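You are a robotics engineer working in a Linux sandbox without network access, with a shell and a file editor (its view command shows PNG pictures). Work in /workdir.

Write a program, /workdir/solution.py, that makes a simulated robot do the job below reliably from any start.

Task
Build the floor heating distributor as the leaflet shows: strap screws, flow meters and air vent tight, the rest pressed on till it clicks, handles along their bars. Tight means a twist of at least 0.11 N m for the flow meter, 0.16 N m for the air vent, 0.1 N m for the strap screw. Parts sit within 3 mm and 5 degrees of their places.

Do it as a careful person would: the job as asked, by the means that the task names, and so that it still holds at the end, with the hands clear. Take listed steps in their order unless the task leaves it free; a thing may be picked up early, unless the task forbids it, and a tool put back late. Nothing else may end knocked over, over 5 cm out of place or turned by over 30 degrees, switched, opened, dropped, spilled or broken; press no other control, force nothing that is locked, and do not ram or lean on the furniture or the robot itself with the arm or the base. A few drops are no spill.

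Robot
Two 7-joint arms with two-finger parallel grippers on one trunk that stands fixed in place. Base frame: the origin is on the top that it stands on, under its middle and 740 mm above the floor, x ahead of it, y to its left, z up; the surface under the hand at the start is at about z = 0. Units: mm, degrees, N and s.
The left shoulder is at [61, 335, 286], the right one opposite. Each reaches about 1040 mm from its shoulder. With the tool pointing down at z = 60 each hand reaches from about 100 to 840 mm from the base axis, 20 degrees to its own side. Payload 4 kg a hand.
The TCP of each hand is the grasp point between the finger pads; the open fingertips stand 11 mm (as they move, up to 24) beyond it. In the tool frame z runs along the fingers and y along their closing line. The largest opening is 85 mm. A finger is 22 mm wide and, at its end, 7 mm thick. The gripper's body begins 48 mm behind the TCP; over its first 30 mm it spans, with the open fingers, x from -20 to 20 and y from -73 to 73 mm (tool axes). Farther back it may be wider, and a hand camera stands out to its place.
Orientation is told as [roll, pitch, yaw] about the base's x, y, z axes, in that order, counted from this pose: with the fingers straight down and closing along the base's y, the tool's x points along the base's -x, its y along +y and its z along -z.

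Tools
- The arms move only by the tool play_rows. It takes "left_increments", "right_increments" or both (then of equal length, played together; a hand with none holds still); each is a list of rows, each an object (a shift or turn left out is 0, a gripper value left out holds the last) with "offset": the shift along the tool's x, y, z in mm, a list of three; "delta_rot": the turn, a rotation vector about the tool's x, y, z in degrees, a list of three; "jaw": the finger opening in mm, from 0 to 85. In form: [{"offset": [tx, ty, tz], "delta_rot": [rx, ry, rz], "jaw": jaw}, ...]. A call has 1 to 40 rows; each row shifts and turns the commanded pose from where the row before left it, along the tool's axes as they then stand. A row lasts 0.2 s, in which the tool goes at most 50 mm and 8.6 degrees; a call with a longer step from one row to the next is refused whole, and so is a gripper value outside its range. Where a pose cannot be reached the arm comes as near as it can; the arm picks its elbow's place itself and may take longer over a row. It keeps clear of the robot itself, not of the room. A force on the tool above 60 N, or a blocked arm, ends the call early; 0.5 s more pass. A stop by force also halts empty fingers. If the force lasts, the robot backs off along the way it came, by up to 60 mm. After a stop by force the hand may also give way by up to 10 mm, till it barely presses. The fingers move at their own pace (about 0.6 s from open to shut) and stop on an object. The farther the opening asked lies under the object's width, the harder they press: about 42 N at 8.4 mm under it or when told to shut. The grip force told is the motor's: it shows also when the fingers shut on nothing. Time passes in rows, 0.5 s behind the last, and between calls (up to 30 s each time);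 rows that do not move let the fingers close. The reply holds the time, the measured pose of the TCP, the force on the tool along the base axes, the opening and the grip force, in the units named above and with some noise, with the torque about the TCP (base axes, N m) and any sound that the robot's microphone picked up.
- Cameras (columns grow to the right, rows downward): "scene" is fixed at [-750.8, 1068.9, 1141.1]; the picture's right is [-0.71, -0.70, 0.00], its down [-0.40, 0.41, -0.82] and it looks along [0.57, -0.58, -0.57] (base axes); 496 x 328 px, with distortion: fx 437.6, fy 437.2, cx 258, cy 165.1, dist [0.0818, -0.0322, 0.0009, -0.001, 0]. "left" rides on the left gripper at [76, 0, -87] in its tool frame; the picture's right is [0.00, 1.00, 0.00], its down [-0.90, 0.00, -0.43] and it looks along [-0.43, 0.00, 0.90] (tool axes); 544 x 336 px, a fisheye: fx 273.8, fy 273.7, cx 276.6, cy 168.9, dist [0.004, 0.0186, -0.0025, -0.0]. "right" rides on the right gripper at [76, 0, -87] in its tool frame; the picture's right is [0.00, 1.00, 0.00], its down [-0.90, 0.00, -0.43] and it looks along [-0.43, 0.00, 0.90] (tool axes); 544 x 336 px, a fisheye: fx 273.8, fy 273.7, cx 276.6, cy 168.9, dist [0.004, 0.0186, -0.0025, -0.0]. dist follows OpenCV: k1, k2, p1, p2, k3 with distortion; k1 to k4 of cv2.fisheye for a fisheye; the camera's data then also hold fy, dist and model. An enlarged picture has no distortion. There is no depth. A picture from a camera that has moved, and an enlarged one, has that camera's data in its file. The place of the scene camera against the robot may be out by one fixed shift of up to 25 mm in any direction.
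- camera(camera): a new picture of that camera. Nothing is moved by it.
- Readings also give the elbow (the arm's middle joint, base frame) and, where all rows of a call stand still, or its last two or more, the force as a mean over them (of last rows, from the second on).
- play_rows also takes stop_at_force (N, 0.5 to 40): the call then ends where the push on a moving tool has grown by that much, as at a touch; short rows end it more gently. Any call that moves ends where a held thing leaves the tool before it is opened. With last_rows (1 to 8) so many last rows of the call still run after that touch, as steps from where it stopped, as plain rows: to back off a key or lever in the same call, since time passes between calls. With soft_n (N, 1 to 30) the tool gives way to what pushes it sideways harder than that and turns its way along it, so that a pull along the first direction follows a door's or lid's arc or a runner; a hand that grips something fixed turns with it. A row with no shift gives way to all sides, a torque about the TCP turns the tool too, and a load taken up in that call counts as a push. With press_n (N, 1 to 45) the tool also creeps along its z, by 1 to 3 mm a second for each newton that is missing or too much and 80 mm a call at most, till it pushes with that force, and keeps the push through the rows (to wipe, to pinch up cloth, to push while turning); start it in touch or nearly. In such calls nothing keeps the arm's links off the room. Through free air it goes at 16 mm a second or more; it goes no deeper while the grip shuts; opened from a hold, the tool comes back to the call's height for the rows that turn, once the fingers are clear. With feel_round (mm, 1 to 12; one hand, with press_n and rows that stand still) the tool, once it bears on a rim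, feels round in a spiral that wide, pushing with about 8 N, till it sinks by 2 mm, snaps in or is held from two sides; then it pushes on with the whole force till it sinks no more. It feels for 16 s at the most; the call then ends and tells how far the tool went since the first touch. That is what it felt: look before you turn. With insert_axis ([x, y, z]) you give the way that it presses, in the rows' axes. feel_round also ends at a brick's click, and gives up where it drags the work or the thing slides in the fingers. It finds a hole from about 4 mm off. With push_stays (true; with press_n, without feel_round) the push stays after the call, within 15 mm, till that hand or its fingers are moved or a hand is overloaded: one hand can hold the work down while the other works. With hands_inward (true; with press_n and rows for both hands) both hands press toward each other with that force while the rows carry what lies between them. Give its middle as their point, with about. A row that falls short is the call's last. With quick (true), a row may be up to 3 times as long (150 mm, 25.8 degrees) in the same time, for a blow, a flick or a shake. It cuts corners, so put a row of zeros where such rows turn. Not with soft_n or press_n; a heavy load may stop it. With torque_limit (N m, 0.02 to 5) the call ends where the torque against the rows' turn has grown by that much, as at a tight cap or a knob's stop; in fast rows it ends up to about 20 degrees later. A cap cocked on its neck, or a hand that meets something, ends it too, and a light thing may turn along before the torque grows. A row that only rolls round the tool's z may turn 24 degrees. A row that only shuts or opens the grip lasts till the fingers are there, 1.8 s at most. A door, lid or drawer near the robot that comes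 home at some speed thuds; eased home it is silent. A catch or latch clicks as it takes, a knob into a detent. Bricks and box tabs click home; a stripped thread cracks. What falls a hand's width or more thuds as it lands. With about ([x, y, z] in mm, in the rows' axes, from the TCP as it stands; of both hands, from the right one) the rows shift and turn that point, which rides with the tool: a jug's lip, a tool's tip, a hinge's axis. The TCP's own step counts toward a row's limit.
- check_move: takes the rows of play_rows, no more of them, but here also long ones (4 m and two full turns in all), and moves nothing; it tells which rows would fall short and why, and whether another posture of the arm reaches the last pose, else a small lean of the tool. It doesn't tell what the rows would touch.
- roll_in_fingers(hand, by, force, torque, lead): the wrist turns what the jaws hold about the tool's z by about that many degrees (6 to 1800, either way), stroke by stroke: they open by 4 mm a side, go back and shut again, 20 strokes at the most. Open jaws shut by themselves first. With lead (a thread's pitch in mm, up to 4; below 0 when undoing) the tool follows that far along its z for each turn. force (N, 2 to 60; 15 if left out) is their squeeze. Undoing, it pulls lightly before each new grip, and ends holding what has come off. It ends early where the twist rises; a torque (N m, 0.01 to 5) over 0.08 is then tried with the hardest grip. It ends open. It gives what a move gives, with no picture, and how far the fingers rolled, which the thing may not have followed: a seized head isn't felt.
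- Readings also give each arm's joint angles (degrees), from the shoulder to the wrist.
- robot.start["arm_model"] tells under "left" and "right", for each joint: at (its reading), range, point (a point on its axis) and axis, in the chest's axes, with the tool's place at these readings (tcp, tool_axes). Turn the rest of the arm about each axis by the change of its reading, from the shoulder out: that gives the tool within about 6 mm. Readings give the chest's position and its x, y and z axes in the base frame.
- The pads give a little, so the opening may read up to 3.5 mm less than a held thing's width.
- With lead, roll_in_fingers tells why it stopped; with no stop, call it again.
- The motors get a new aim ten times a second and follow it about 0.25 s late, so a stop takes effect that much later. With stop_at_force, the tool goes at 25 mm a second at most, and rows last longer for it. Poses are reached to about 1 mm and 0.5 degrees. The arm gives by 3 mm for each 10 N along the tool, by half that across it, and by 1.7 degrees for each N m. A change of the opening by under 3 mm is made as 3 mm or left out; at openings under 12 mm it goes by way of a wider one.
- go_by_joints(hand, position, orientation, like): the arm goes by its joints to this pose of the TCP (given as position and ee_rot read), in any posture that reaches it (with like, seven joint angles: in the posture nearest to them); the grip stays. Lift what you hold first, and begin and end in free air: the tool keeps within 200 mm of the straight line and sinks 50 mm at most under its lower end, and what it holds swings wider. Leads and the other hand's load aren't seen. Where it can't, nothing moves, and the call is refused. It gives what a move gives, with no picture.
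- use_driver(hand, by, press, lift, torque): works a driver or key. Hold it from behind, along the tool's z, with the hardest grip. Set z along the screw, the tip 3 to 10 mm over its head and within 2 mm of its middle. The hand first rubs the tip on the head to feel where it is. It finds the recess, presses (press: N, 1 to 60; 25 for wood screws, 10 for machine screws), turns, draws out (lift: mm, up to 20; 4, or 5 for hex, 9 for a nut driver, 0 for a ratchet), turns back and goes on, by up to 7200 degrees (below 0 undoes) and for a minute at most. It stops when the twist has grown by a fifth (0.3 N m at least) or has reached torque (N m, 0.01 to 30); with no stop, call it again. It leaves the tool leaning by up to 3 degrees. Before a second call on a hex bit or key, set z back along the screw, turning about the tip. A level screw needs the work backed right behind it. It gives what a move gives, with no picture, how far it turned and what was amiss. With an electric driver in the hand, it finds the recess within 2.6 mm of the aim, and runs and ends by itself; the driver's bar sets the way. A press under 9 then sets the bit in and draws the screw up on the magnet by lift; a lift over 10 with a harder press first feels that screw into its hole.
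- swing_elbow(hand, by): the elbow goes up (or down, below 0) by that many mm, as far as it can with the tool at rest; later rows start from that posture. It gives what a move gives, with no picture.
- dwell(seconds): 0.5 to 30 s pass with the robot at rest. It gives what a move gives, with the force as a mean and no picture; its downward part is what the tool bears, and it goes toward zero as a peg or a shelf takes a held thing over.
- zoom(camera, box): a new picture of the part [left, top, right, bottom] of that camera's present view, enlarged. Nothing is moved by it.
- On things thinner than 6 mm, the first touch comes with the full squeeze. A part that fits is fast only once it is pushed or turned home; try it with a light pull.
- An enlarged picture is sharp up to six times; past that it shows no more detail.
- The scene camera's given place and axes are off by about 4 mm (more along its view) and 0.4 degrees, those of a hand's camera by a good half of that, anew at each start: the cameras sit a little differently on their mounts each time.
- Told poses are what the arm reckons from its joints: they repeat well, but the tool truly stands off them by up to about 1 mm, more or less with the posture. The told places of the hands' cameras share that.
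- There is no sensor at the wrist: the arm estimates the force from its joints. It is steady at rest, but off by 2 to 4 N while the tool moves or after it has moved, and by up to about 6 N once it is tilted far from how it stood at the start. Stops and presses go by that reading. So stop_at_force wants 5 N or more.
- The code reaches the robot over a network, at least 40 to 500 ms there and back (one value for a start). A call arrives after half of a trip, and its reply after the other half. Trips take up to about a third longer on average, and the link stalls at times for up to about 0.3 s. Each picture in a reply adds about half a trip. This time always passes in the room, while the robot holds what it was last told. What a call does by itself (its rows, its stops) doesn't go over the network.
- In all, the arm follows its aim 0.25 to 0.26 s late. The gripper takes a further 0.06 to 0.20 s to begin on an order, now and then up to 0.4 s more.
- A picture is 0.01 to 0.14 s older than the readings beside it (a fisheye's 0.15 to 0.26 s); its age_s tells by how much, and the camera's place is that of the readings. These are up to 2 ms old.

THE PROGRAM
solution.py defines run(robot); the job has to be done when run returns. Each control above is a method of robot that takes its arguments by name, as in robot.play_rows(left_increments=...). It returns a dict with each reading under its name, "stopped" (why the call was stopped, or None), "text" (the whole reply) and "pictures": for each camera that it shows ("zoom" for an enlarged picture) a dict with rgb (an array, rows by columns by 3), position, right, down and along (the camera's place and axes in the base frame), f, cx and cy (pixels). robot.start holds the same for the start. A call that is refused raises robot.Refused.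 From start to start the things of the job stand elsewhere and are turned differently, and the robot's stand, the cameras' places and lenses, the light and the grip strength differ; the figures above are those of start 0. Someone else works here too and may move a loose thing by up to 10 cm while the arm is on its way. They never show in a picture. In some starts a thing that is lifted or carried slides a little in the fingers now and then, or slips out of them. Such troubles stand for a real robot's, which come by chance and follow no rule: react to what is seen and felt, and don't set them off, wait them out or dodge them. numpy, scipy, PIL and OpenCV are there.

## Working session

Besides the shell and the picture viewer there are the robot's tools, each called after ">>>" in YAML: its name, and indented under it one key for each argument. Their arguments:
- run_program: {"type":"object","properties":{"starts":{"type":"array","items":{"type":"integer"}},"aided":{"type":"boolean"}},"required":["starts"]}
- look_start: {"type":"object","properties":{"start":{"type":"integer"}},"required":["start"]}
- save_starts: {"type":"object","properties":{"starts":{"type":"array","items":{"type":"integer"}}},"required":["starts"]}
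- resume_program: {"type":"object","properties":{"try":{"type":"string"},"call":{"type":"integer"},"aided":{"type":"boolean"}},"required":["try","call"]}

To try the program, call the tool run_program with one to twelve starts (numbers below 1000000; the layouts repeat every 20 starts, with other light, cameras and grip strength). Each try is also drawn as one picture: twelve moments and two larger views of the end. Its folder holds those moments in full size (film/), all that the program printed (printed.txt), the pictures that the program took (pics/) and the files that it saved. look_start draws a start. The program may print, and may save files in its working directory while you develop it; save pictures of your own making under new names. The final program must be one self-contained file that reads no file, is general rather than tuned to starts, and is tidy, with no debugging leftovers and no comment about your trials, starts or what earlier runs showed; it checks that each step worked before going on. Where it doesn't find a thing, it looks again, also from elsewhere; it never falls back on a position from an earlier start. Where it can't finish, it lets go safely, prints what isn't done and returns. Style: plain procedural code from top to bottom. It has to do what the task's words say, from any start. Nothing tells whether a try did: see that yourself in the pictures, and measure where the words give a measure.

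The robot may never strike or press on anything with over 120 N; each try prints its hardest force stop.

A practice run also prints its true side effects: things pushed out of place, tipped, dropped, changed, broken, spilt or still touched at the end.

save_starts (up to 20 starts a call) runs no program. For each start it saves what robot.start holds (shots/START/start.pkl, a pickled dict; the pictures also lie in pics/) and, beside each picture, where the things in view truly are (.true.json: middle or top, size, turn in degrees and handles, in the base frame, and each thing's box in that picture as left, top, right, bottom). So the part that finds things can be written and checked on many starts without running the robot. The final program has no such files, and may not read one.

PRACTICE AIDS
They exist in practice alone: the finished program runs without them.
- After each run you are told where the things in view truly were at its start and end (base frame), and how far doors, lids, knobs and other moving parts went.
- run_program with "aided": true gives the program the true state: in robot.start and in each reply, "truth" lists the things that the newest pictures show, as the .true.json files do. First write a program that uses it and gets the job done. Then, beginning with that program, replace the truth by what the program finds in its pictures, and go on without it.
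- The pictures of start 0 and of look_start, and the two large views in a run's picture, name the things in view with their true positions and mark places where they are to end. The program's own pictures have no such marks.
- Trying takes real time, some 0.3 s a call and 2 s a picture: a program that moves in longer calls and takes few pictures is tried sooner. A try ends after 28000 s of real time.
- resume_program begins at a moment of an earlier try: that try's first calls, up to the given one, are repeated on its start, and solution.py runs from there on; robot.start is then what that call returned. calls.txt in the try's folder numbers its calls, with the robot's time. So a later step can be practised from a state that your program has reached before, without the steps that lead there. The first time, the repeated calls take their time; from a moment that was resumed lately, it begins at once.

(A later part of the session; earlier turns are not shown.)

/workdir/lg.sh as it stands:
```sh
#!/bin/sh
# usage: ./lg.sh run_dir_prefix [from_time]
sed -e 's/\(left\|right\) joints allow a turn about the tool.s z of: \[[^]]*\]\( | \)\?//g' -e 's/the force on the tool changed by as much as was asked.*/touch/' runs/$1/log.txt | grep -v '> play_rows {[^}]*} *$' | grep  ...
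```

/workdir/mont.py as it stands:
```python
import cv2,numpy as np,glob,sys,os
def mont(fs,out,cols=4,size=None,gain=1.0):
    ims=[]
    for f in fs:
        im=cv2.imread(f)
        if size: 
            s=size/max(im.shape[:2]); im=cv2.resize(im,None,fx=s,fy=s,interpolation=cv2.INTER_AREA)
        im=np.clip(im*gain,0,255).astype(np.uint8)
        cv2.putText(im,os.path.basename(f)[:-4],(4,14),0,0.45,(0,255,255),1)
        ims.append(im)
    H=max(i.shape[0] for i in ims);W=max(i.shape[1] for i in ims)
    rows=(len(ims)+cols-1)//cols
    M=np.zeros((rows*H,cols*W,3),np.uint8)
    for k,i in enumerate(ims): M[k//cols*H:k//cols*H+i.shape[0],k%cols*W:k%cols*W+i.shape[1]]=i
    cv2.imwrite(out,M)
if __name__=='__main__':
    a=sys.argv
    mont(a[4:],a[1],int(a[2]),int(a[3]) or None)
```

```bash
cd /workdir && W=210 ./lg.sh 037_start1 | tail -n +4 | head -50; echo; W=210 ./lg.sh 037_start3 | tail -n +4 | head -16
```

```text
340 #189   flat 0.52 propped 0.52 [-0.7, 0.0, -2.0] 0.7
340 #189   flat 0.36 propped 0.35 [-0.0, -0.5, 3.1] 1.3
340 #189   flat 0.38 propped 0.37 [-1.0, -0.0, -2.3] 1.1
340 #189   flat 0.45 propped 0.46 [-0.3, -0.3, 3.1] 1.2
340 #189   flat 0.42 propped 0.42 [-0.2, -0.3, 3.2] 1.1
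340 #189   flat 0.64 propped 0.67 [-0.5, -0.4, -0.2] 2.4
340 #189   flat 0.22 propped 0.48 [0.1, -0.7, -20.2] 11.7
340 #189   flat 0.22 propped 0.49 [2.5, -1.2, -18.6] 12.5
340 #189   flat 0.56 propped 0.56 [-0.1, -0.5, -0.4] 2.2
340 #189   flat 0.45 propped 0.45 [-0.1, -0.3, -0.4] 1.6
340 #189   flat 0.20 propped 0.46 [8.7, -4.4, -25.2] 11.7
340 #189 survey plate[320,161,40]0.64 leaflet[603,162,133]0.00 driver[452,-282,14]0.73 flowbar[346,396,42]0.66 returnbar[313,-4,32]0.66 cradle[355,-73,14]0.76 strap[476,74,7]0.95 strap[490,236,7]0.94 actuator[2
373 #195   measure return bar [313.1, -3.7, 32.0] 0.79 0.71 ERR [1, 2, 1] tilt 90/90
373 #195 pick return bar right [313.0, -4.0, 32.0] cost 6.4 tilt 30 True
383 #200   flat 0.55 propped 0.60 [0.1, 0.1, -2.2] 1.6
383 #200   measure return bar [312.9, -3.8, 32.0] 0.24 0.55 ERR [1, 2, 1] tilt 90/90
383 #200 trouble the return bar has moved
403 #208   measure return bar [313.4, -4.3, 32.0] 0.77 0.64 ERR [1, 2, 1] tilt 90/90
403 #208 pick return bar left [313.0, -4.0, 32.0] cost 6.4 tilt 42 True
417 #214   flat 0.54 propped 0.57 [-0.1, -0.1, -2.3] 2.0
417 #214   measure return bar [313.2, -4.5, 32.0] 0.52 0.54 ERR [1, 2, 1] tilt 90/90
425 #217   grip left 64.7 of 64.2
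428 #219     > play_rows {} stopped in row 2 (left hand): the held thing left the tool
428 #219 trouble the left hand was stopped in row 2 (left hand): the held thing left the tool; the commanded pose is now the measured one
459 #231   both return bar [1.0, -3.3, 0.2][0.0, -0.8, 0.0] 0.08 0.08 2 
459 #231 trouble the return bar has slid too far to be handed over
495 #244   flat 0.58 propped 0.59 [-0.3, 0.1, 3.0] 3.9
495 #244   flat 0.50 propped 0.49 [-1.0, -3.0, 5.3] 12.5
495 #244   flat 0.25 propped 0.47 [0.6, 1.3, 3.4] 30.1
495 #244   flat 0.42 propped 0.44 [0.1, -1.2, -2.3] 3.9
495 #244   flat 0.46 propped 0.55 [-10.9, -8.5, -82.3] 4.5
495 #244   flat 0.47 propped 0.48 [0.8, -0.9, -7.9] 4.1
495 #244 found return bar [310.0, -28.0, 20.0] [-0.0, 1.0, 0.0] 0.63
516 #251   measure return bar [309.5, -28.0, 20.0] 0.65 0.49 ERR [0, -6, -7] tilt 90/63
516 #251 pick return bar left [310.0, -28.0, 20.0] cost 1.1 tilt 0 True
523 #255   flat 0.46 propped 0.60 [-0.0, 6.1, 1.5] 28.5
523 #255   measure return bar [309.7, -21.8, 27.3] 0.56 0.6 ERR [0, 0, 0] tilt 62/63
523 #255 trouble the return bar lies otherwise than thought
533 #260   measure strap [475.0, 73.6, 7.5] 0.95 0.97 ERR [0, 1, -1] tilt 0/0
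533 #260 pick strap left [475.0, 74.0, 7.0] cost 0.2 tilt 0 False
542 #265   flat 0.97 propped 0.96 [0.4, -0.1, 1.0] 3.5
542 #265   measure strap [475.0, 73.6, 7.5] 0.93 0.97 ERR [0, 1, -1] tilt 0/0
548 #268   grip left 17.9 of 18
552 #270 aside strap [466.0, -163.0, 35.0]
590 #286   measure strap [481.1, -137.9, 7.5] 0.94 0.96 ERR [0, 1, -1] tilt 0/0
590 #286 pick strap right [481.0, -138.0, 7.0] cost 0.1 tilt 0 False
596 #290   flat 0.94 propped 0.91 [-0.5, 0.3, 0.5] 5.6
596 #290   measure strap [481.1, -137.7, 7.5] 0.92 0.94 ERR [0, 1, -1] tilt 0/0
602 #293   grip right 17.9 of 18
605 #295 aside strap [466.0, -164.0, 35.0]

274 #184   flat 0.52 propped 0.50 [-3.6, 0.7, -1.5] 3.5
274 #184   flat 0.38 propped 0.38 [-0.1, -1.4, -0.3] 4.6
274 #184   flat 0.45 propped 0.46 [-0.3, -0.0, -0.9] 0.9
274 #184   flat 0.48 propped 0.48 [-3.1, -1.8, -5.7] 5.9
274 #184   flat 0.43 propped 0.44 [-0.2, -0.5, -0.3] 2.3
274 #184   flat 0.68 propped 0.69 [-0.0, 0.3, 0.4] 0.8
274 #184   flat 0.59 propped 0.60 [-0.9, -0.6, -4.8] 1.9
274 #184   flat 0.48 propped 0.45 [-1.0, -6.2, -19.0] 10.5
274 #184   flat 0.33 propped 0.41 [3.4, -2.5, -18.2] 2.1
274 #184   flat 0.43 propped 0.42 [3.2, -5.7, -16.8] 11.3
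274 #184   flat 0.48 propped 0.47 [2.1, -5.9, -15.5] 10.9
274 #184 survey plate[319,61,40]0.63 leaflet[604,61,133]0.00 driver[306,-459,14]0.73 flowbar[322,285,42]0.70 returnbar[346,-173,42]0.66 strap[608,376,7]0.95 strap[577,-277,7]0.94 block[449,445,8]0.97 actuator[2
300 #189   measure flow bar [322.2, 285.2, 41.9] 0.72 0.59 ERR [-2, 1, 0] tilt 0/0
300 #189 pick flow bar left [322.0, 285.0, 42.0] cost 0.8 tilt 0 True
305 #193   flat 0.57 propped 0.56 [2.0, 0.1, 3.8] 2.0
305 #193   measure flow bar [320.3, 285.2, 36.1] 0.6 0.57 ERR [-3, 1, -6] tilt 0/0
```

```bash
cd /workdir && sed -i "s#| uniq -f2#| grep -v '   flat 0' | uniq -f2#" lg.sh; W=210 ./lg.sh 037_start3 305 | head -14; python mont.py tmp/o.jpg 4 400 runs/037_start3/d0193* runs/037_start3/d0200* runs/037_start3/d0205* runs/037_start1/d0200* runs/037_start1/d0214* runs/037_start1/d0231*
```

```text
305 #193   measure flow bar [320.3, 285.2, 36.1] 0.6 0.57 ERR [-3, 1, -6] tilt 0/0
313 #196   grip left 34.0 of 34
316 #200   hold flow bar moved 4.3 edges 0.21 w 34.0 [-0.2, 2.1, 0.3][-0.0, -1.6, -0.0] ERR [-3, -1, 27] tilt 0/0
328 #205   both flow bar [0.7, 2.6, -1.3][0.0, -0.2, -0.0] 0.16 0.16 2 ERR [-2, -3, 28] tilt 0/0
344 #210     > go_by_joints {'hand': 'left', 'position': [371.0473902816388, 70.80275840394029, 121.21762630490511], 'orientation': [0.0, 0.0, 90.12944710028017]} heard: thud | stopped (left hand): the held thi
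344 #210 trouble the left hand was stopped (left hand): the held thing left the tool; the commanded pose is now the measured one
358 #218 found flow bar [377.0, 61.0, 71.0] [0.0, 0.8, -0.6] 0.65
373 #224   measure flow bar [377.0, 61.6, 70.6] 0.74 0.65 ERR [-1, 1, -1] tilt 130/125
373 #224 trouble there is no room to take the flow bar
376 #228   measure flow bar [377.0, 61.5, 70.6] 0.74 0.64 ERR [-1, 1, -1] tilt 130/125
376 #228 trouble there is no room to take the flow bar
379 #232   measure flow bar [377.0, 61.6, 70.6] 0.74 0.64 ERR [-1, 1, -1] tilt 130/125
379 #232 trouble there is no room to take the flow bar
382 #236   measure flow bar [377.0, 61.6, 70.6] 0.74 0.64 ERR [-1, 1, -1] tilt 130/125
```

View /workdir/tmp/o.jpg

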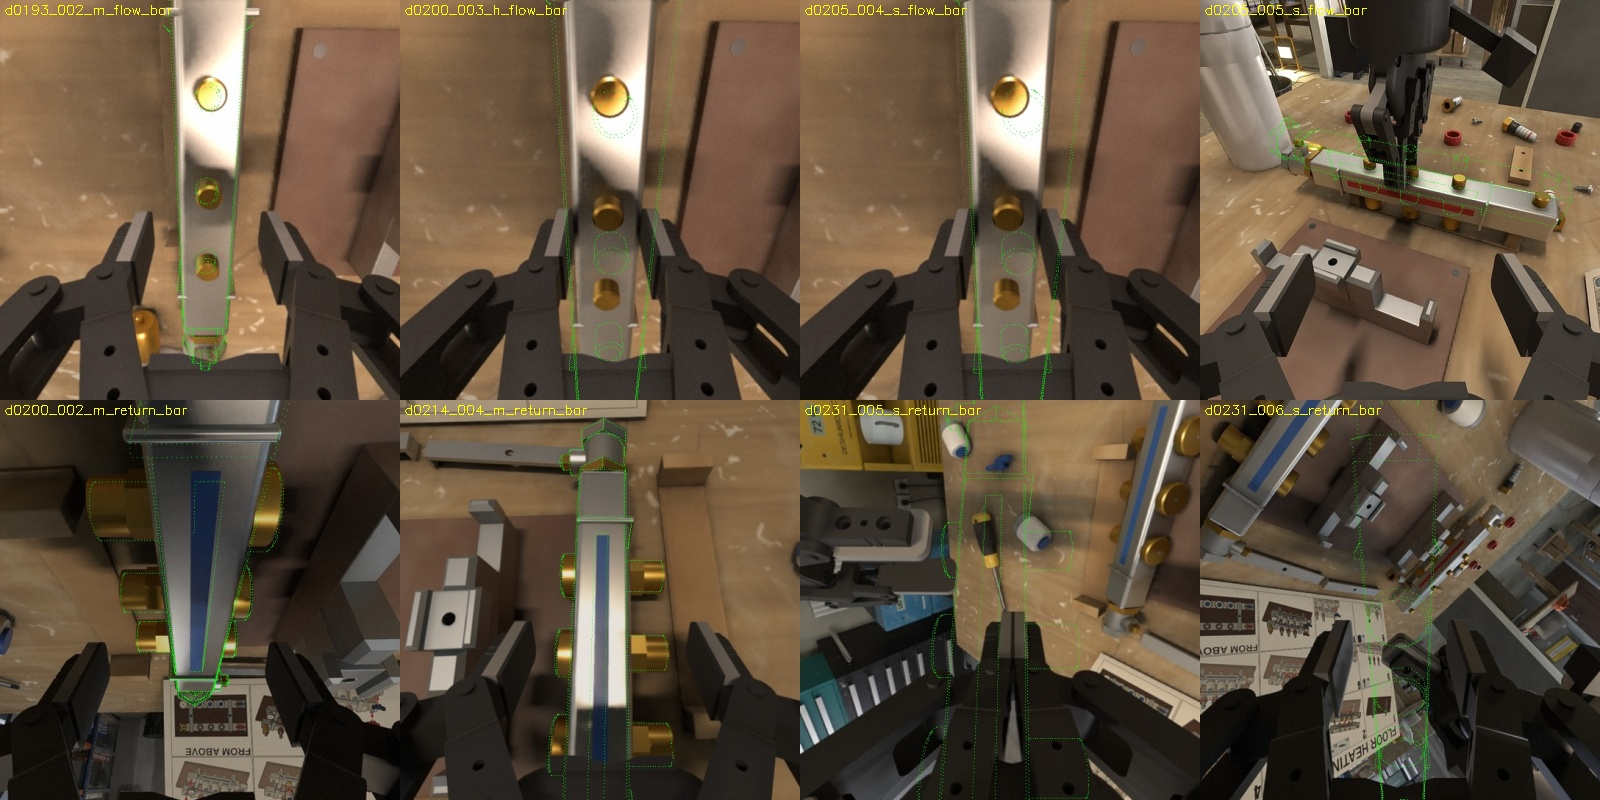

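```bash
cd /workdir && sed -n '194,200p;206,212p' runs/037_start3/calls.txt | cut -c1-260; echo; sed -n '215,226p' runs/037_start1/calls.txt | cut -c1-260; grep -h "left the tool" runs/03[4-7]*/log.txt | grep '>' | cut -c1-70 | head -30; grep -c . runs/037_start*/log.txt
```

```text
194 307.0 s play_rows
195 310.9 s play_rows
196 312.6 s play_rows
197 314.2 s play_rows
198 315.7 s play_rows
199 316.5 s play_rows
200 316.6 s zoom
206 331.9 s go_by_joints
207 335.2 s go_by_joints
208 338.5 s go_by_joints
209 342.6 s go_by_joints
210 344.1 s go_by_joints
211 348.0 s go_by_joints
212 351.6 s go_by_joints

215 419.7 s play_rows
216 423.1 s play_rows
217 424.9 s play_rows
218 426.7 s play_rows
219 428.2 s play_rows
220 431.8 s go_by_joints
221 435.5 s go_by_joints
222 439.3 s go_by_joints
223 443.0 s go_by_joints
224 446.8 s go_by_joints
225 448.2 s play_rows
226 452.3 s go_by_joints
380 #234     > go_by_joints {'hand': 'right', 'position': [344.3486286
3096 #1256     > play_rows {} stopped in row 2 (right hand): the held 
2329 #915     > play_rows {} stopped in row 2 (left hand): the held th
428 #219     > play_rows {} stopped in row 2 (left hand): the held thi
2758 #841     > play_rows {} stopped in row 2 (left hand): the held th
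2888 #902     > play_rows {} stopped in row 2 (left hand): the held th
2977 #948     > play_rows {} stopped in row 2 (right hand): the held t
2967 #1113     > play_rows {} stopped in row 2 (left hand): the held t
3570 #1377     > go_by_joints {'hand': 'left', 'position': [316.927986
344 #210     > go_by_joints {'hand': 'left', 'position': [371.04739028
2466 #963     > go_by_joints {'hand': 'left', 'position': [89.39006396
1053 #557     > play_rows {} stopped in row 1 (left hand): the held th
783 #424     > go_by_joints {'hand': 'right', 'position': [343.7770768
929 #419     > play_rows {} stopped in row 2 (left hand): the held thi
2231 #856     > play_rows {} stopped in row 2 (left hand): the held th
runs/037_start1/log.txt:91
runs/037_start10/log.txt:690
runs/037_start13/log.txt:541
runs/037_start14/log.txt:538
runs/037_start3/log.txt:53
runs/037_start4/log.txt:434
runs/037_start6/log.txt:173
runs/037_start7/log.txt:157
runs/037_start8/log.txt:331
runs/037_start9/log.txt:406
```

```bash
cd /workdir && for k in 4 6 7 8 9 10 13 14; do echo == $k; W=170 ./lg.sh 037_start$k | grep -E ' hold | both |left the tool' | grep -v trouble | awk '{ if ($0 ~ /hold/) { for(i=1;i<=NF;i++) if($i=="moved") m=$(i+1); if (m>2) print } else print }' | grep -v 'both \(flow meter\|actuator\|air vent\|screw\).* 0\.[4-9]' | head -14; done
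```

```text
== 4
336 #205   hold flow bar moved 6.4 edges 0.54 w 66.0 [-0.0, 3.4, 1.1][-0.0, 0.5, -0.0] ERR [1, 4, -1] tilt 65/64
347 #210   both flow bar [0.4, 3.2, -0.5][-0.0, 0.2, -0.0] 0.56 0.56 2 ERR [1, 1, 1] tilt 65/64
376 #223   both flow bar [-1.4, 0.1, 1.7][-0.0, -0.2, -0.0] 0.53 0.53 2 ERR [0, 0, 1] tilt 45/44
386 #231   both flow bar [0.2, 0.3, 0.1][-0.0, -0.4, 0.0] 0.56 0.56 2 ERR [0, 0, 0] tilt 45/44
3061 #1261   hold cap moved 3.1 edges 0.92 w 13.6 [-0.9, -0.7, -2.1][0.0, 5.2, 0.0] 
3070 #1265   both cap [-1.3, -0.9, -1.4][-0.0, 5.0, 0.0] 0.73 0.73 2 
== 6
356 #206   hold return bar moved 2.1 edges 0.55 w 34.0 [-1.6, -0.2, -0.8][-0.0, -1.1, -0.0] ERR [-1, 0, 0] tilt 0/0
371 #212   both return bar [0.9, -0.3, -1.2][-0.0, 0.0, 0.0] 0.56 0.56 2 ERR [0, 0, 1] tilt 0/0
397 #222   hold return bar moved 3.1 edges 0.66 w 34.0 [-1.3, 0.5, -1.1][-0.0, 0.2, -0.0] ERR [0, -1, 1] tilt 0/0
408 #227   both return bar [-1.9, 0.1, -0.8][-0.0, -0.5, -0.0] 0.58 0.58 2 ERR [0, 1, 2] tilt 0/0
600 #327   both strap [-0.3, -0.1, -1.8][-0.0, -4.6, -0.1] 0.7 0.7 2 ERR [0, 0, 0] tilt 5/5
652 #347   both strap [0.3, -0.2, 0.2][-0.0, 0.7, 0.0] 0.65 0.65 2 ERR [0, 1, 0] tilt 2/2
697 #369   both strap [0.2, -0.2, 0.7][-0.0, -0.2, 0.0] 0.66 0.66 2 ERR [0, 1, 0] tilt 1/2
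1053 #557     > play_rows {} stopped in row 1 (left hand): the held thing left the tool
== 7
338 #201   hold flow bar moved 2.2 edges 0.39 w 33.9 [-1.9, 0.0, 0.3][0.0, -1.9, 0.0] ERR [0, 0, 1] tilt 0/0
353 #207   both flow bar [-0.6, 0.2, -1.1][0.0, 0.3, 0.0] 0.61 0.61 2 ERR [0, 0, 2] tilt 0/0
428 #249   hold return bar moved 3.8 edges 0.52 w 33.9 [-1.6, 0.6, -1.2][0.0, 0.3, -0.0] ERR [2, 0, 1] tilt 0/0
439 #254   both return bar [-1.3, 0.2, -0.1][-0.0, 0.3, 0.0] 0.52 0.52 2 ERR [1, -1, 1] tilt 0/0
457 #262   hold return bar moved 6.2 edges 0.51 w 33.9 [-1.9, 0.7, 1.0][-0.0, 2.1, 0.0] ERR [0, 1, 4] tilt 0/3
468 #267   both return bar [-1.0, 0.8, 2.2][-0.0, 3.1, 0.0] 0.54 0.54 2 ERR [1, 0, 2] tilt 3/3
638 #355   both strap [0.0, -0.3, -0.5][0.0, -2.6, 0.0] 0.71 0.71 2 ERR [1, 0, 1] tilt 4/4
687 #378   both strap [-0.1, 0.2, 1.0][-0.0, -4.4, -0.0] 0.69 0.69 2 ERR [1, 1, 1] tilt 4/4
== 8
330 #208   hold flow bar moved 2.8 edges 0.46 w 33.9 [-1.4, 0.5, 3.8][0.0, -1.3, 0.0] ERR [1, 2, 6] tilt 0/1
339 #212   both flow bar [-0.4, 0.4, 4.1][0.0, 0.9, -0.0] 0.51 0.51 2 ERR [2, 1, 2] tilt 1/1
400 #247   both return bar [-0.3, -0.3, -0.8][0.0, -0.2, 0.0] 0.53 0.53 2 ERR [1, 0, 1] tilt 0/0
929 #419     > play_rows {} stopped in row 2 (left hand): the held thing left the tool
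2166 #908   hold lock ring moved 3.1 edges 0.81 w 28.0 [-1.1, -0.3, -2.8][0.0, -1.3, 0.0] ERR [0, 0, -4] tilt 1/0
2176 #913   both lock ring [0.1, -0.3, -4.3][0.0, -0.5, 0.0] 0.61 0.61 2 ERR [1, 0, 0] tilt 1/0
2311 #997   hold lock ring moved 3.4 edges 0.25 w 28.8 [1.9, -2.1, 0.7][0.0, -1.0, -0.0] ERR [6, -4, 0] tilt 0/0
2322 #1002   both lock ring [1.3, -0.1, -16.8][-0.0, 1.7, -0.0] 0.58 0.27 2 ERR [1, 0, 1] tilt 2/0
2363 #1024   both lock ring [-2.8, -0.6, -2.1][-0.0, -2.2, 0.0] 0.59 0.59 2 ERR [-1, 3, -2] tilt 2/2
2397 #1041   both lock ring [0.4, 0.4, -0.6][0.0, 0.8, 0.0] 0.73 0.73 2 ERR [1, -1, 0] tilt 1/1
== 9
320 #203   hold return bar moved 2.6 edges 0.51 w 34.0 [-0.3, -0.4, -2.2][-0.0, -0.2, -0.0] ERR [2, 0, 0] tilt 0/0
332 #208   both return bar [-1.3, -0.9, -0.6][-0.0, -0.3, -0.0] 0.55 0.55 2 ERR [0, 1, 0] tilt 0/0
356 #217   hold return bar moved 4.3 edges 0.63 w 34.0 [1.6, 1.4, -1.8][-0.0, 0.2, -0.0] ERR [1, 1, 0] tilt 0/0
367 #222   both return bar [-0.1, 1.1, -0.7][-0.0, 0.1, -0.0] 0.55 0.55 2 ERR [0, 1, 0] tilt 0/0
432 #258   hold flow bar moved 2.1 edges 0.40 w 34.0 [0.6, 0.6, -1.6][0.0, 0.9, 0.0] ERR [-3, 1, -6] tilt 0/0
446 #264   both flow bar [1.7, 0.2, -7.9][0.0, -0.4, 0.0] 0.58 0.24 2 ERR [-2, 1, 2] tilt 1/0
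468 #273   hold flow bar moved 4.5 edges 0.44 w 34.0 [1.3, 0.5, 0.2][0.0, -2.1, 0.0] ERR [0, 1, 2] tilt 0/0
468 #273   both flow bar [0.3, 0.4, 3.3][0.0, 0.5, -0.0] 0.49 0.43 1 ERR [0, 1, -1] tilt 1/0
2231 #856     > play_rows {} stopped in row 2 (left hand): the held thing left the tool
2490 #1000   hold actuator moved 2.5 edges 0.63 w 40.0 [2.2, 0.9, -1.3][0.0, -0.5, -0.0] ERR [1, 1, 0] tilt 90/90
2917 #1200   both cap [0.1, -0.3, 0.7][-0.0, 1.6, -0.0] 0.53 0.53 2 
2926 #1208   both cap [-0.3, 0.5, 1.2][-0.0, 5.5, 0.0] 0.63 0.63 2 
== 10
490 #304   hold flow bar moved 3.8 edges 0.36 w 34.0 [-1.9, 0.3, -0.1][0.0, -2.2, 0.0] ERR [1, 0, 0] tilt 0/0
504 #310   both flow bar [-1.6, 0.7, -0.3][0.0, -0.2, 0.0] 0.6 0.6 2 ERR [0, -1, 0] tilt 0/0
== 13
376 #196   hold flow bar moved 2.1 edges 0.40 w 33.9 [-1.9, 0.4, 0.8][-0.0, -2.0, 0.0] ERR [-1, 0, 0] tilt 0/0
392 #202   both flow bar [-0.5, 0.4, -0.3][-0.0, -0.2, 0.0] 0.61 0.61 2 ERR [-1, 0, 0] tilt 0/0
503 #252   hold return bar moved 2.6 edges 0.58 w 33.9 [0.1, -1.5, -0.2][0.0, -0.4, 0.0] ERR [0, 0, 1] tilt 0/0
503 #252   both return bar [-0.1, -1.4, -0.1][0.0, -0.6, 0.0] 0.58 0.58 1 ERR [-2, 0, 1] tilt 1/0
2758 #841     > play_rows {} stopped in row 2 (left hand): the held thing left the tool
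2888 #902     > play_rows {} stopped in row 2 (left hand): the held thing left the tool
2977 #948     > play_rows {} stopped in row 2 (right hand): the held thing left the tool
== 14
387 #202   hold return bar moved 3.0 edges 0.57 w 34.0 [0.0, 1.2, -2.0][-0.0, 0.1, 0.0] ERR [0, 0, 0] tilt 0/0
400 #207   both return bar [-0.0, 1.3, -2.3][-0.0, -0.1, 0.0] 0.57 0.57 2 ERR [0, -1, 2] tilt 0/0
427 #216   hold return bar moved 2.6 edges 0.61 w 34.0 [0.9, -1.1, 0.6][-0.0, 0.4, 0.0] ERR [-2, 0, 2] tilt 0/0
440 #221   both return bar [1.6, -1.2, 0.4][-0.0, 0.7, -0.0] 0.62 0.62 2 ERR [0, -1, 2] tilt 1/0
523 #264   hold flow bar moved 2.2 edges 0.43 w 34.0 [0.4, -1.0, -1.1][-0.0, 0.0, 0.0] ERR [0, 0, 0] tilt 0/0
523 #264   both flow bar [-1.6, -0.4, 0.0][-0.0, -0.7, 0.0] 0.52 0.47 1 ERR [1, 1, 0] tilt 1/0
2967 #1113     > play_rows {} stopped in row 2 (left hand): the held thing left the tool
3347 #1259   both cap [-1.9, 0.2, 1.9][-0.0, 0.2, 0.0] 0.63 0.58 2 
3359 #1267   both cap [1.2, -0.2, -0.5][-0.0, -2.5, 0.0] 0.69 0.69 2 
```

```bash
cd /workdir && W=190 ./lg.sh 037_start6 530 1060 | grep -v 'grip\|host' | head -60
```

```text
538 #297   measure strap [430.5, 46.9, 7.5] 0.96 0.97 ERR [1, 0, -1] tilt 0/1
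538 #297 pick strap left [431.0, 47.0, 7.0] cost 3.0 tilt 15 False
549 #303   measure strap [430.4, 46.8, 7.5] 0.83 0.8 ERR [0, 0, -1] tilt 0/1
565 #312   hold strap moved 1.9 edges 0.68 w 18.0 [-1.3, -0.1, -0.6][-0.0, -0.3, 0.0] ERR [0, 0, 0] tilt 0/1
570 #315   down strap [-0.2, 0.1, 4.0]
580 #316     > play_rows {'press_n': 10, 'feel_round': 3} the left tool went since the first touch: [2.9, -7.4, -0.2]
582 #317   felt strap [2.8, -7.5, 3.5]
586 #319   centred strap [1.8, -1.9, 3.6]
600 #327   both strap [-0.3, -0.1, -1.8][-0.0, -4.6, -0.1] 0.7 0.7 2 ERR [0, 0, 0] tilt 5/5
611 #330 trouble the strap did not go onto its seat
613 #333   hold strap moved 1.2 edges 0.61 w 18.0 [-0.6, 0.1, 0.2][-0.0, 0.3, -0.0] ERR [0, 1, 0] tilt 0/0
617 #336   down strap [0.2, -0.2, 2.7]
634 #337     > play_rows {'press_n': 10, 'feel_round': 3} the left tool went since the first touch: [-1.7, 0.7, 0.0]
636 #338   felt strap [-1.6, 0.6, 2.7]
640 #340   centred strap [-1.5, 0.6, 2.7]
652 #347   both strap [0.3, -0.2, 0.2][-0.0, 0.7, 0.0] 0.65 0.65 2 ERR [0, 1, 0] tilt 2/2
663 #350 trouble the strap did not go onto its seat
667 #355   hold strap moved 0.3 edges 0.58 w 18.0 [0.1, -0.1, -0.3][-0.0, 0.3, 0.0] ERR [-1, 0, -1] tilt 0/1
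672 #358   down strap [0.2, -0.2, 3.1]
679 #359     > play_rows {'press_n': 10, 'feel_round': 3} the left tool went since the first touch: [-2.4, 1.7, 0.1] | stopped in row 4 (left hand): it sank and bears again, or is held from 
680 #360   felt strap [-2.4, 1.6, 3.1]
684 #362   centred strap [-2.4, 1.2, 3.0]
697 #369   both strap [0.2, -0.2, 0.7][-0.0, -0.2, 0.0] 0.66 0.66 2 ERR [0, 1, 0] tilt 1/2
708 #372 trouble the strap did not go onto its seat
709 #373 aside strap [369.0, -80.0, 35.0]
731 #385   measure strap [341.4, -80.8, 7.5] 0.93 0.9 ERR [1, 0, -5] tilt 0/0
731 #385 pick strap right [341.0, -81.0, 7.0] cost 0.1 tilt 0 True
737 #389   measure strap [340.1, -80.8, 13.3] 0.92 0.89 ERR [0, 0, 1] tilt 1/0
743 #393 trouble the fingers shut to 0 mm on the strap
759 #401   measure strap [340.9, -80.5, 13.3] 0.96 0.96 ERR [1, 0, 1] tilt 1/0
759 #401 pick strap left [341.0, -80.0, 13.0] cost 0.1 tilt 1 True
765 #405   measure strap [340.8, -80.1, 13.3] 0.92 0.9 ERR [1, 0, 1] tilt 1/0
772 #409 trouble the fingers shut to 0 mm on the strap
788 #417   measure strap [337.7, -80.2, 13.3] 0.16 0.07 ERR [-3, 13, 1] tilt 1/0
788 #417 trouble the strap is not where it was
798 #422   measure strap [489.1, 223.5, 7.5] 0.96 0.98 ERR [0, 1, -1] tilt 0/0
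798 #422 pick strap left [489.0, 224.0, 7.0] cost 0.3 tilt 0 True
806 #427   measure strap [489.1, 224.2, 7.5] 0.91 0.87 ERR [0, 1, -1] tilt 0/0
815 #434   hold strap moved 1.4 edges 0.85 w 18.0 [0.1, 0.2, -0.4][-0.0, 2.0, -0.0] ERR [0, 1, 0] tilt 0/0
825 #439   hold strap moved 0.8 edges 0.60 w 18.0 [0.1, -0.3, 0.3][0.0, 1.6, -0.0] ERR [0, 0, 1] tilt 0/0
829 #442   down strap [-0.1, 0.2, 1.1]
846 #443     > play_rows {'press_n': 10, 'feel_round': 3} the left tool went since the first touch: [0.1, 0.7, -0.2]
848 #444   felt strap [0.4, 0.7, 0.7]
862 #455   top strap -0.1 force 45 snapped False
862 #455 done strap
885 #466 found strap [340.0, -93.0, 7.0] [0.0, 0.0, 1.0] 0.92
895 #471   measure strap [341.9, -92.9, 7.5] 0.93 0.89 ERR [1, 0, -5] tilt 0/0
895 #471 pick strap right [342.0, -93.0, 7.0] cost 0.1 tilt 0 True
900 #475   measure strap [340.5, -92.6, 13.4] 0.92 0.88 ERR [-1, 0, 1] tilt 1/0
907 #479 trouble the fingers shut to 0 mm on the strap
922 #487   measure strap [341.2, -92.3, 13.4] 0.96 0.96 ERR [0, 0, 1] tilt 1/0
922 #487 pick strap left [341.0, -92.0, 13.0] cost 0.1 tilt 1 True
929 #491   measure strap [341.2, -92.1, 13.2] 0.93 0.9 ERR [0, 0, 1] tilt 1/0
935 #495 trouble the fingers shut to 0 mm on the strap
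951 #503   measure strap [340.4, -92.2, 13.2] 0.96 0.97 ERR [-1, 0, 1] tilt 1/0
951 #503 pick strap right [340.0, -92.0, 13.0] cost 2.2 tilt 1 True
957 #507   measure strap [340.5, -91.8, 13.1] 0.95 0.96 ERR [0, 0, 1] tilt 2/0
965 #511 trouble the fingers shut to 0 mm on the strap
980 #519   measure strap [341.6, -89.3, 13.1] 0.33 0.22 ERR [1, -8, 1] tilt 2/0
980 #519 trouble the strap is not where it was
```

```bash
cd /workdir && python mont.py tmp/o.jpg 4 400 runs/037_start6/d0312_*h* runs/037_start6/d0327* runs/037_start6/d0347*|| true; python mont.py tmp/o.jpg 4 400 $(ls runs/037_start6/d0312_*h_* runs/037_start6/d0327* runs/037_start6/d0347* | head -5) runs/037_start6/d0385* runs/037_start6/d0389* runs/037_start6/d0401*
```

```text
(no output)
```

View /workdir/tmp/o.jpg

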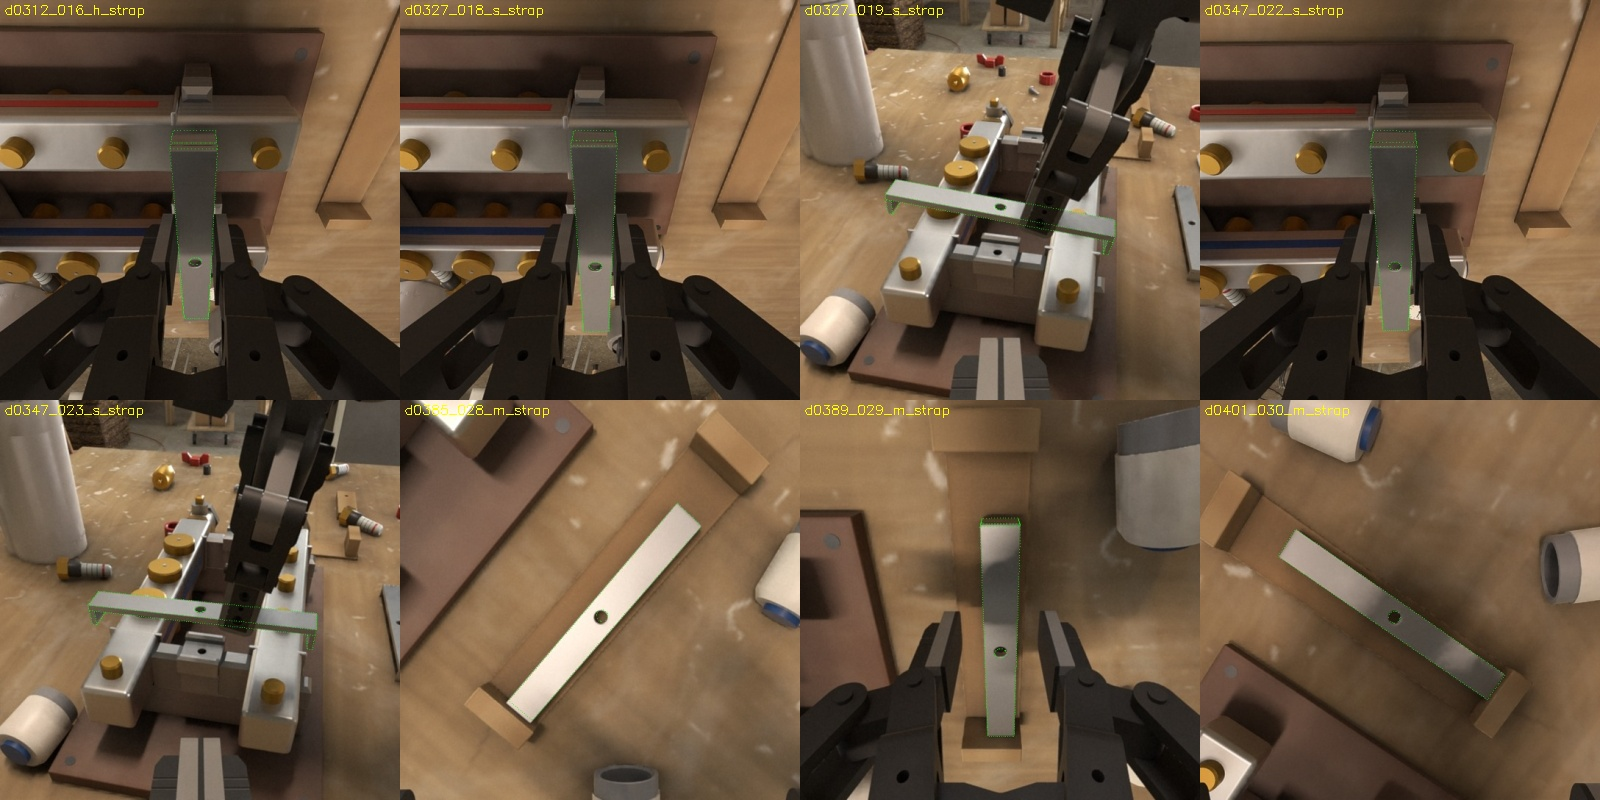

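```bash
cd /workdir && W=190 ./lg.sh 037_start7 560 1060 | grep -v 'grip\|host' | head -70
```

```text
570 #324   measure strap [456.0, -59.2, 7.5] 0.96 0.97 ERR [1, 0, -1] tilt 0/0
570 #324 pick strap left [456.0, -59.0, 7.0] cost 0.1 tilt 0 True
576 #328   measure strap [456.0, -59.3, 7.5] 0.95 0.98 ERR [1, 0, -1] tilt 0/0
586 #335   hold strap moved 0.9 edges 0.89 w 17.9 [-0.4, -0.5, -0.5][-0.0, -0.4, 0.0] ERR [1, 0, 0] tilt 0/0
594 #339   hold strap moved 1.5 edges 0.63 w 17.9 [0.9, 0.6, 0.3][0.0, 0.1, 0.0] ERR [-1, 1, 1] tilt 0/0
598 #342   down strap [0.4, -0.7, 11.4]
615 #343     > play_rows {'press_n': 10, 'feel_round': 3} the left tool went since the first touch: [5.4, -3.0, -4.9]
616 #344   felt strap [5.5, -4.3, 6.7]
621 #346   centred strap [5.2, -2.6, 6.5]
638 #355   both strap [0.0, -0.3, -0.5][0.0, -2.6, 0.0] 0.71 0.71 2 ERR [1, 0, 1] tilt 4/4
651 #359 trouble the strap did not go onto its seat
654 #363   hold strap moved 0.5 edges 0.66 w 17.9 [-0.2, -0.1, 0.4][-0.0, 0.1, -0.0] ERR [0, 1, 1] tilt 0/1
658 #366   down strap [0.1, -0.8, 11.4]
666 #367     > play_rows {'press_n': 10, 'feel_round': 3} the left tool went since the first touch: [-1.1, 0.2, -2.9] | stopped in row 4 (left hand): it sank and bears again, or is held from
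667 #368   felt strap [-0.5, -0.3, 7.2]
672 #370   centred strap [-0.4, -0.3, 7.1]
687 #378   both strap [-0.1, 0.2, 1.0][-0.0, -4.4, -0.0] 0.69 0.69 2 ERR [1, 1, 1] tilt 4/4
701 #382 trouble the strap did not go onto its seat
702 #383 aside strap [274.0, 105.0, 36.0]
727 #395   measure strap [294.9, 117.2, 7.5] 0.24 0.08 ERR [-6, 4, -12] tilt 0/9
727 #395 trouble the strap is not where it was
750 #405 found strap [303.0, 113.0, 7.0] [0.0, 0.0, 1.0] 0.91
767 #412   measure strap [302.6, 113.2, 7.5] 0.79 0.59 ERR [2, 0, -12] tilt 0/9
767 #412 pick strap right [303.0, 113.0, 7.0] cost 0.1 tilt 0 True
772 #416   measure strap [302.3, 111.7, 20.0] 0.91 0.89 ERR [1, -1, 1] tilt 10/9
781 #423   hold strap moved 1.9 edges 0.87 w 18.4 [-0.7, 1.6, -0.0][0.0, 0.1, 0.0] ERR [1, 1, 1] tilt 10/9
783 #424     > go_by_joints {'hand': 'right', 'position': [343.77707688233346, -46.74578584805599, 200.5759040976021], 'orientation': [-0.004483791077678284, 14.999478997559862, -179.8300216
783 #424 trouble the right hand was stopped (right hand): the held thing left the tool; the commanded pose is now the measured one
805 #434 found strap [338.0, 52.0, 7.0] [0.0, 0.0, 1.0] 0.93
816 #439   measure strap [337.9, 51.4, 7.5] 0.95 0.95 ERR [1, 0, -1] tilt 0/180
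816 #439 pick strap left [338.0, 51.0, 7.0] cost 1.9 tilt 0 True
826 #444   measure strap [338.6, 50.9, -0.0] 0.91 0.88 ERR [2, 0, -8] tilt 4/180
833 #448 trouble the fingers shut to 0 mm on the strap
849 #456   measure strap [338.0, 50.8, -0.0] 0.92 0.87 ERR [1, 0, -8] tilt 4/180
849 #456 pick strap right [338.0, 51.0, -0.0] cost 4.5 tilt 4 True
860 #461   measure strap [338.2, 51.4, 4.0] 0.9 0.86 ERR [1, 0, -4] tilt 3/180
866 #465 trouble the fingers shut to 0 mm on the strap
874 #470   measure strap [338.1, 51.2, 4.0] 0.92 0.87 ERR [1, 0, -4] tilt 3/180
874 #470 pick strap right [338.0, 51.0, 4.0] cost 6.4 tilt 3 True
889 #476   measure strap [338.5, 50.8, 7.5] 0.87 0.8 ERR [2, 0, -1] tilt 0/180
896 #480 trouble the fingers shut to 0 mm on the strap
915 #489   measure strap [337.9, 51.6, 7.5] 0.95 0.94 ERR [1, 1, -1] tilt 0/180
915 #489 pick strap left [338.0, 52.0, 7.0] cost 4.4 tilt 0 True
931 #496   measure strap [339.7, 50.5, 3.2] 0.84 0.73 ERR [3, 0, -5] tilt 6/180
938 #500 trouble the fingers shut to 0 mm on the strap
952 #507   measure strap [337.2, 50.7, 3.2] 0.93 0.88 ERR [0, 0, -5] tilt 6/180
952 #507 pick strap left [337.0, 51.0, 3.0] cost 13.2 tilt 6 True
961 #512   measure strap [338.5, 51.6, -0.3] 0.92 0.88 ERR [2, 1, -8] tilt 3/180
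961 #512 trouble the strap lies otherwise than thought
971 #518   measure lock ring [210.8, 22.7, 7.5] 0.93 0.91 ERR [1, 0, 0] tilt 0/0
971 #518 pick lock ring left [211.0, 23.0, 8.0] cost 1.6 tilt 0 False
977 #522   measure lock ring [210.9, 22.5, 8.7] 0.77 0.75 ERR [1, 0, 1] tilt 2/0
986 #527 aside lock ring [260.0, 119.0, 25.0]
997 #533     > play_rows {} stops so far: 1, the hardest at 72 N | stopped in row 2 (left hand): the force on the tool passed its limit at 72 N (the readings are from after the stop)
997 #533 trouble the left hand was stopped in row 2 (left hand): the force on the tool passed its limit at 72 N (the readings are from after the stop); the commanded pose is now the measured
997 #533 aside lock ring [260.0, 119.0, 25.0]
998 #534     > go_by_joints {'hand': 'left', 'position': [260.1740978277223, 119.46434359047596, 44.57229081371672], 'orientation': [-0.393390465028438, -2.4663141175209398, 120.008468146471
1000 #535     > play_rows {} stops so far: 1, the hardest at 72 N
1003 #538     > play_rows {} stops so far: 2, the hardest at 72 N | stopped in row 2 (left hand): the force on the tool passed its limit at 70 N (the readings are from after the stop)
1003 #538 trouble the left hand was stopped in row 2 (left hand): the force on the tool passed its limit at 70 N (the readings are from after the stop); the commanded pose is now the measure
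1003 #538 aside lock ring [260.0, 119.0, 25.0]
1004 #539     > go_by_joints {'hand': 'left', 'position': [260.1740978277223, 119.46434359047596, 44.57229081371672], 'orientation': [-0.393390465028438, -2.4663141175209398, 120.00846814647
1005 #540     > play_rows {} stops so far: 2, the hardest at 72 N
1008 #543     > play_rows {} stops so far: 3, the hardest at 72 N | stopped in row 2 (left hand): the force on the tool passed its limit at 70 N (the readings are from after the stop)
1008 #543 trouble the left hand was stopped in row 2 (left hand): the force on the tool passed its limit at 70 N (the readings are from after the stop); the commanded pose is now the measure
1008 #543 aside lock ring [260.0, 119.0, 25.0]
1009 #544     > go_by_joints {'hand': 'left', 'position': [260.1740978277223, 119.46434359047596, 44.57229081371672], 'orientation': [-0.393390465028438, -2.4663141175209398, 120.00846814647
1010 #545     > play_rows {} stops so far: 3, the hardest at 72 N
1014 #548     > play_rows {} stops so far: 4, the hardest at 73 N | stopped in row 2 (left hand): the force on the tool passed its limit at 73 N (the readings are from after the stop)
1016 #549     > go_by_joints {'hand': 'left', 'position': [409.7085154380672, 336.94207516428344, 173.32636540492322], 'orientation': [-0.788938911344295, -0.9797438753886237, 173.7754944855
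```

```bash
cd /workdir && W=150 ./lg.sh 037_start10 270 1400 | grep -v 'grip\|host\|hold\|both' | awk '{k=$3 $4 $5; if (c[k]++<6) print}' | head -64
```

```text
272 #182 survey plate[321,-41,40]0.56 leaflet[604,-40,133]0.00 driver[333,-569,14]0.69 flowbar[347,195,42]0.65 returnbar[345,-275,42]0.65 strap[454,70
300 #188   measure strap [226.6, 68.6, 19.5] 0.89 0.83 ERR [0, -4, 10] tilt 0/0
300 #188 pick strap right [227.0, 69.0, 19.0] cost 0.0 tilt 0 False
305 #192   measure strap [226.7, 71.2, 9.6] 0.93 0.9 ERR [0, -2, 1] tilt 2/0
305 #192 trouble the strap lies otherwise than thought
312 #197   measure strap [226.8, 71.2, 9.6] 0.95 0.95 ERR [0, -2, 1] tilt 2/0
312 #197 pick strap right [227.0, 71.0, 10.0] cost 0.0 tilt 2 False
316 #201   measure strap [226.7, 71.2, 9.8] 0.93 0.9 ERR [0, -2, 1] tilt 3/0
323 #205 trouble the fingers shut to 0 mm on the strap
341 #214   measure strap [230.9, 71.3, 9.8] 0.39 0.17 ERR [-4, -1, 1] tilt 3/0
341 #214 pick strap left [231.0, 71.0, 10.0] cost 0.1 tilt 3 False
346 #218   measure strap [236.9, 71.4, 16.3] 0.87 0.81 ERR [2, -1, 7] tilt 3/0
353 #222 trouble the fingers shut to 0 mm on the strap
361 #228   measure strap [236.6, 71.4, 16.3] 0.89 0.84 ERR [2, -1, 7] tilt 3/0
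361 #228 pick strap left [237.0, 71.0, 16.0] cost 2.3 tilt 3 False
374 #235   measure strap [236.4, 70.2, 9.5] 0.9 0.87 ERR [1, -2, 0] tilt 7/0
380 #238     > play_rows {} stops so far: 1, the hardest at 60 N | stopped in row 1 (left hand): the force on the tool passed its limit at 60 N (the r
381 #239     > play_rows {} stops so far: 1, the hardest at 60 N
381 #239 trouble the fingers shut to 1 mm on the strap
382 #240     > play_rows {} stops so far: 1, the hardest at 60 N
384 #241     > go_by_joints {'hand': 'left', 'position': [239.84166972171482, 97.46476539817229, 132.8268970260497], 'orientation': [7.21610534715327,
387 #242     > go_by_joints {'hand': 'left', 'position': [368.0467716352104, 227.71554952773795, 188.09388100615985], 'orientation': [3.26461210329420
390 #243     > go_by_joints {'hand': 'left', 'position': [389.38096887578075, 416.77448295975887, 254.77377100371336], 'orientation': [-0.614297818091
393 #244     > go_by_joints {'hand': 'left', 'position': [290.0, 580.0, 330.0], 'orientation': [0.0, 0.0, -133.0]} stops so far: 1, the hardest at 60 
394 #245     > play_rows {} stops so far: 1, the hardest at 60 N
398 #246     > go_by_joints {'hand': 'right', 'position': [426.6108193260673, -269.9438946714077, 261.84734267265], 'orientation': [0.1538210763945293
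401 #247     > go_by_joints {'hand': 'right', 'position': [216.2207631195156, 24.41380566427194, 206.08452899295713], 'orientation': [0.0, 15.49906316
402 #248     > play_rows {} stops so far: 1, the hardest at 60 N
402 #249   measure strap [233.7, 70.5, 9.5] 0.29 0.13 ERR [9, -5, 0] tilt 7/2
402 #249 trouble the strap is not where it was
404 #250     > play_rows {} stops so far: 1, the hardest at 60 N
408 #253   measure return bar [344.9, -275.5, 41.9] 0.71 0.69 ERR [-1, 0, 0] tilt 0/0
408 #253 pick return bar right [345.0, -275.0, 42.0] cost 0.2 tilt 0 True
413 #257   measure return bar [344.7, -275.5, 41.9] 0.59 0.62 ERR [-1, -1, 0] tilt 0/0
420 #259     > play_rows {'stop_at_force': 8} stops so far: 1, the hardest at 60 N
442 #274   down return bar [-0.4, 0.1, 1.7]
452 #280     > play_rows {'press_n': 45} stops so far: 1, the hardest at 60 N
456 #284   top return bar -0.1 force 45 snapped False
456 #284 done return bar
474 #293   measure flow bar [347.5, 194.9, 41.9] 0.73 0.59 ERR [2, 0, 0] tilt 0/0
474 #293 pick flow bar left [348.0, 195.0, 42.0] cost 0.1 tilt 0 True
479 #297   measure flow bar [347.4, 194.9, 41.9] 0.57 0.53 ERR [2, 0, 0] tilt 0/0
485 #299     > play_rows {'stop_at_force': 8} stops so far: 1, the hardest at 60 N
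530 #323   down flow bar [-0.5, 0.3, 0.8]
540 #329     > play_rows {'press_n': 45} stops so far: 1, the hardest at 60 N
544 #333   top flow bar -0.4 force 45 snapped False
544 #333 done flow bar
594 #357   measure strap [453.7, 70.4, 7.5] 0.96 0.97 ERR [2, -1, -1] tilt 0/0
594 #357 pick strap left [454.0, 70.0, 7.0] cost 0.2 tilt 0 True
600 #361   measure strap [453.5, 70.4, 7.5] 0.93 0.95 ERR [1, -1, -1] tilt 0/0
605 #363     > play_rows {'stop_at_force': 8} stops so far: 1, the hardest at 60 N
622 #375   down strap [0.0, -0.1, 2.8]
640 #376     > play_rows {'press_n': 10, 'feel_round': 3} the left tool went since the first touch: [0.9, -0.3, -0.7] | stops so far: 1, the hardest a
640 #377   felt strap [1.0, -0.7, 1.7]
644 #378     > play_rows {'press_n': 10} stops so far: 1, the hardest at 60 N
645 #379   centred strap [0.9, -0.7, 1.7]
656 #386     > play_rows {'press_n': 45} stops so far: 1, the hardest at 60 N
661 #391   top strap 0.1 force 45 snapped False
661 #391 done strap
675 #399 found strap [225.0, 74.0, 7.0] [0.0, 0.0, 1.0] 0.92
686 #404   measure actuator [191.3, -60.3, 20.0] 0.84 0.68 ERR [0, -1, 0] tilt 90/90
686 #404 pick actuator left [191.0, -60.0, 20.0] cost 0.3 tilt 0 False
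691 #408   measure actuator [191.5, -60.3, 21.3] 0.83 0.86 ERR [1, -1, 1] tilt 90/90
696 #410     > play_rows {'stop_at_force': 8} stops so far: 1, the hardest at 60 N
```

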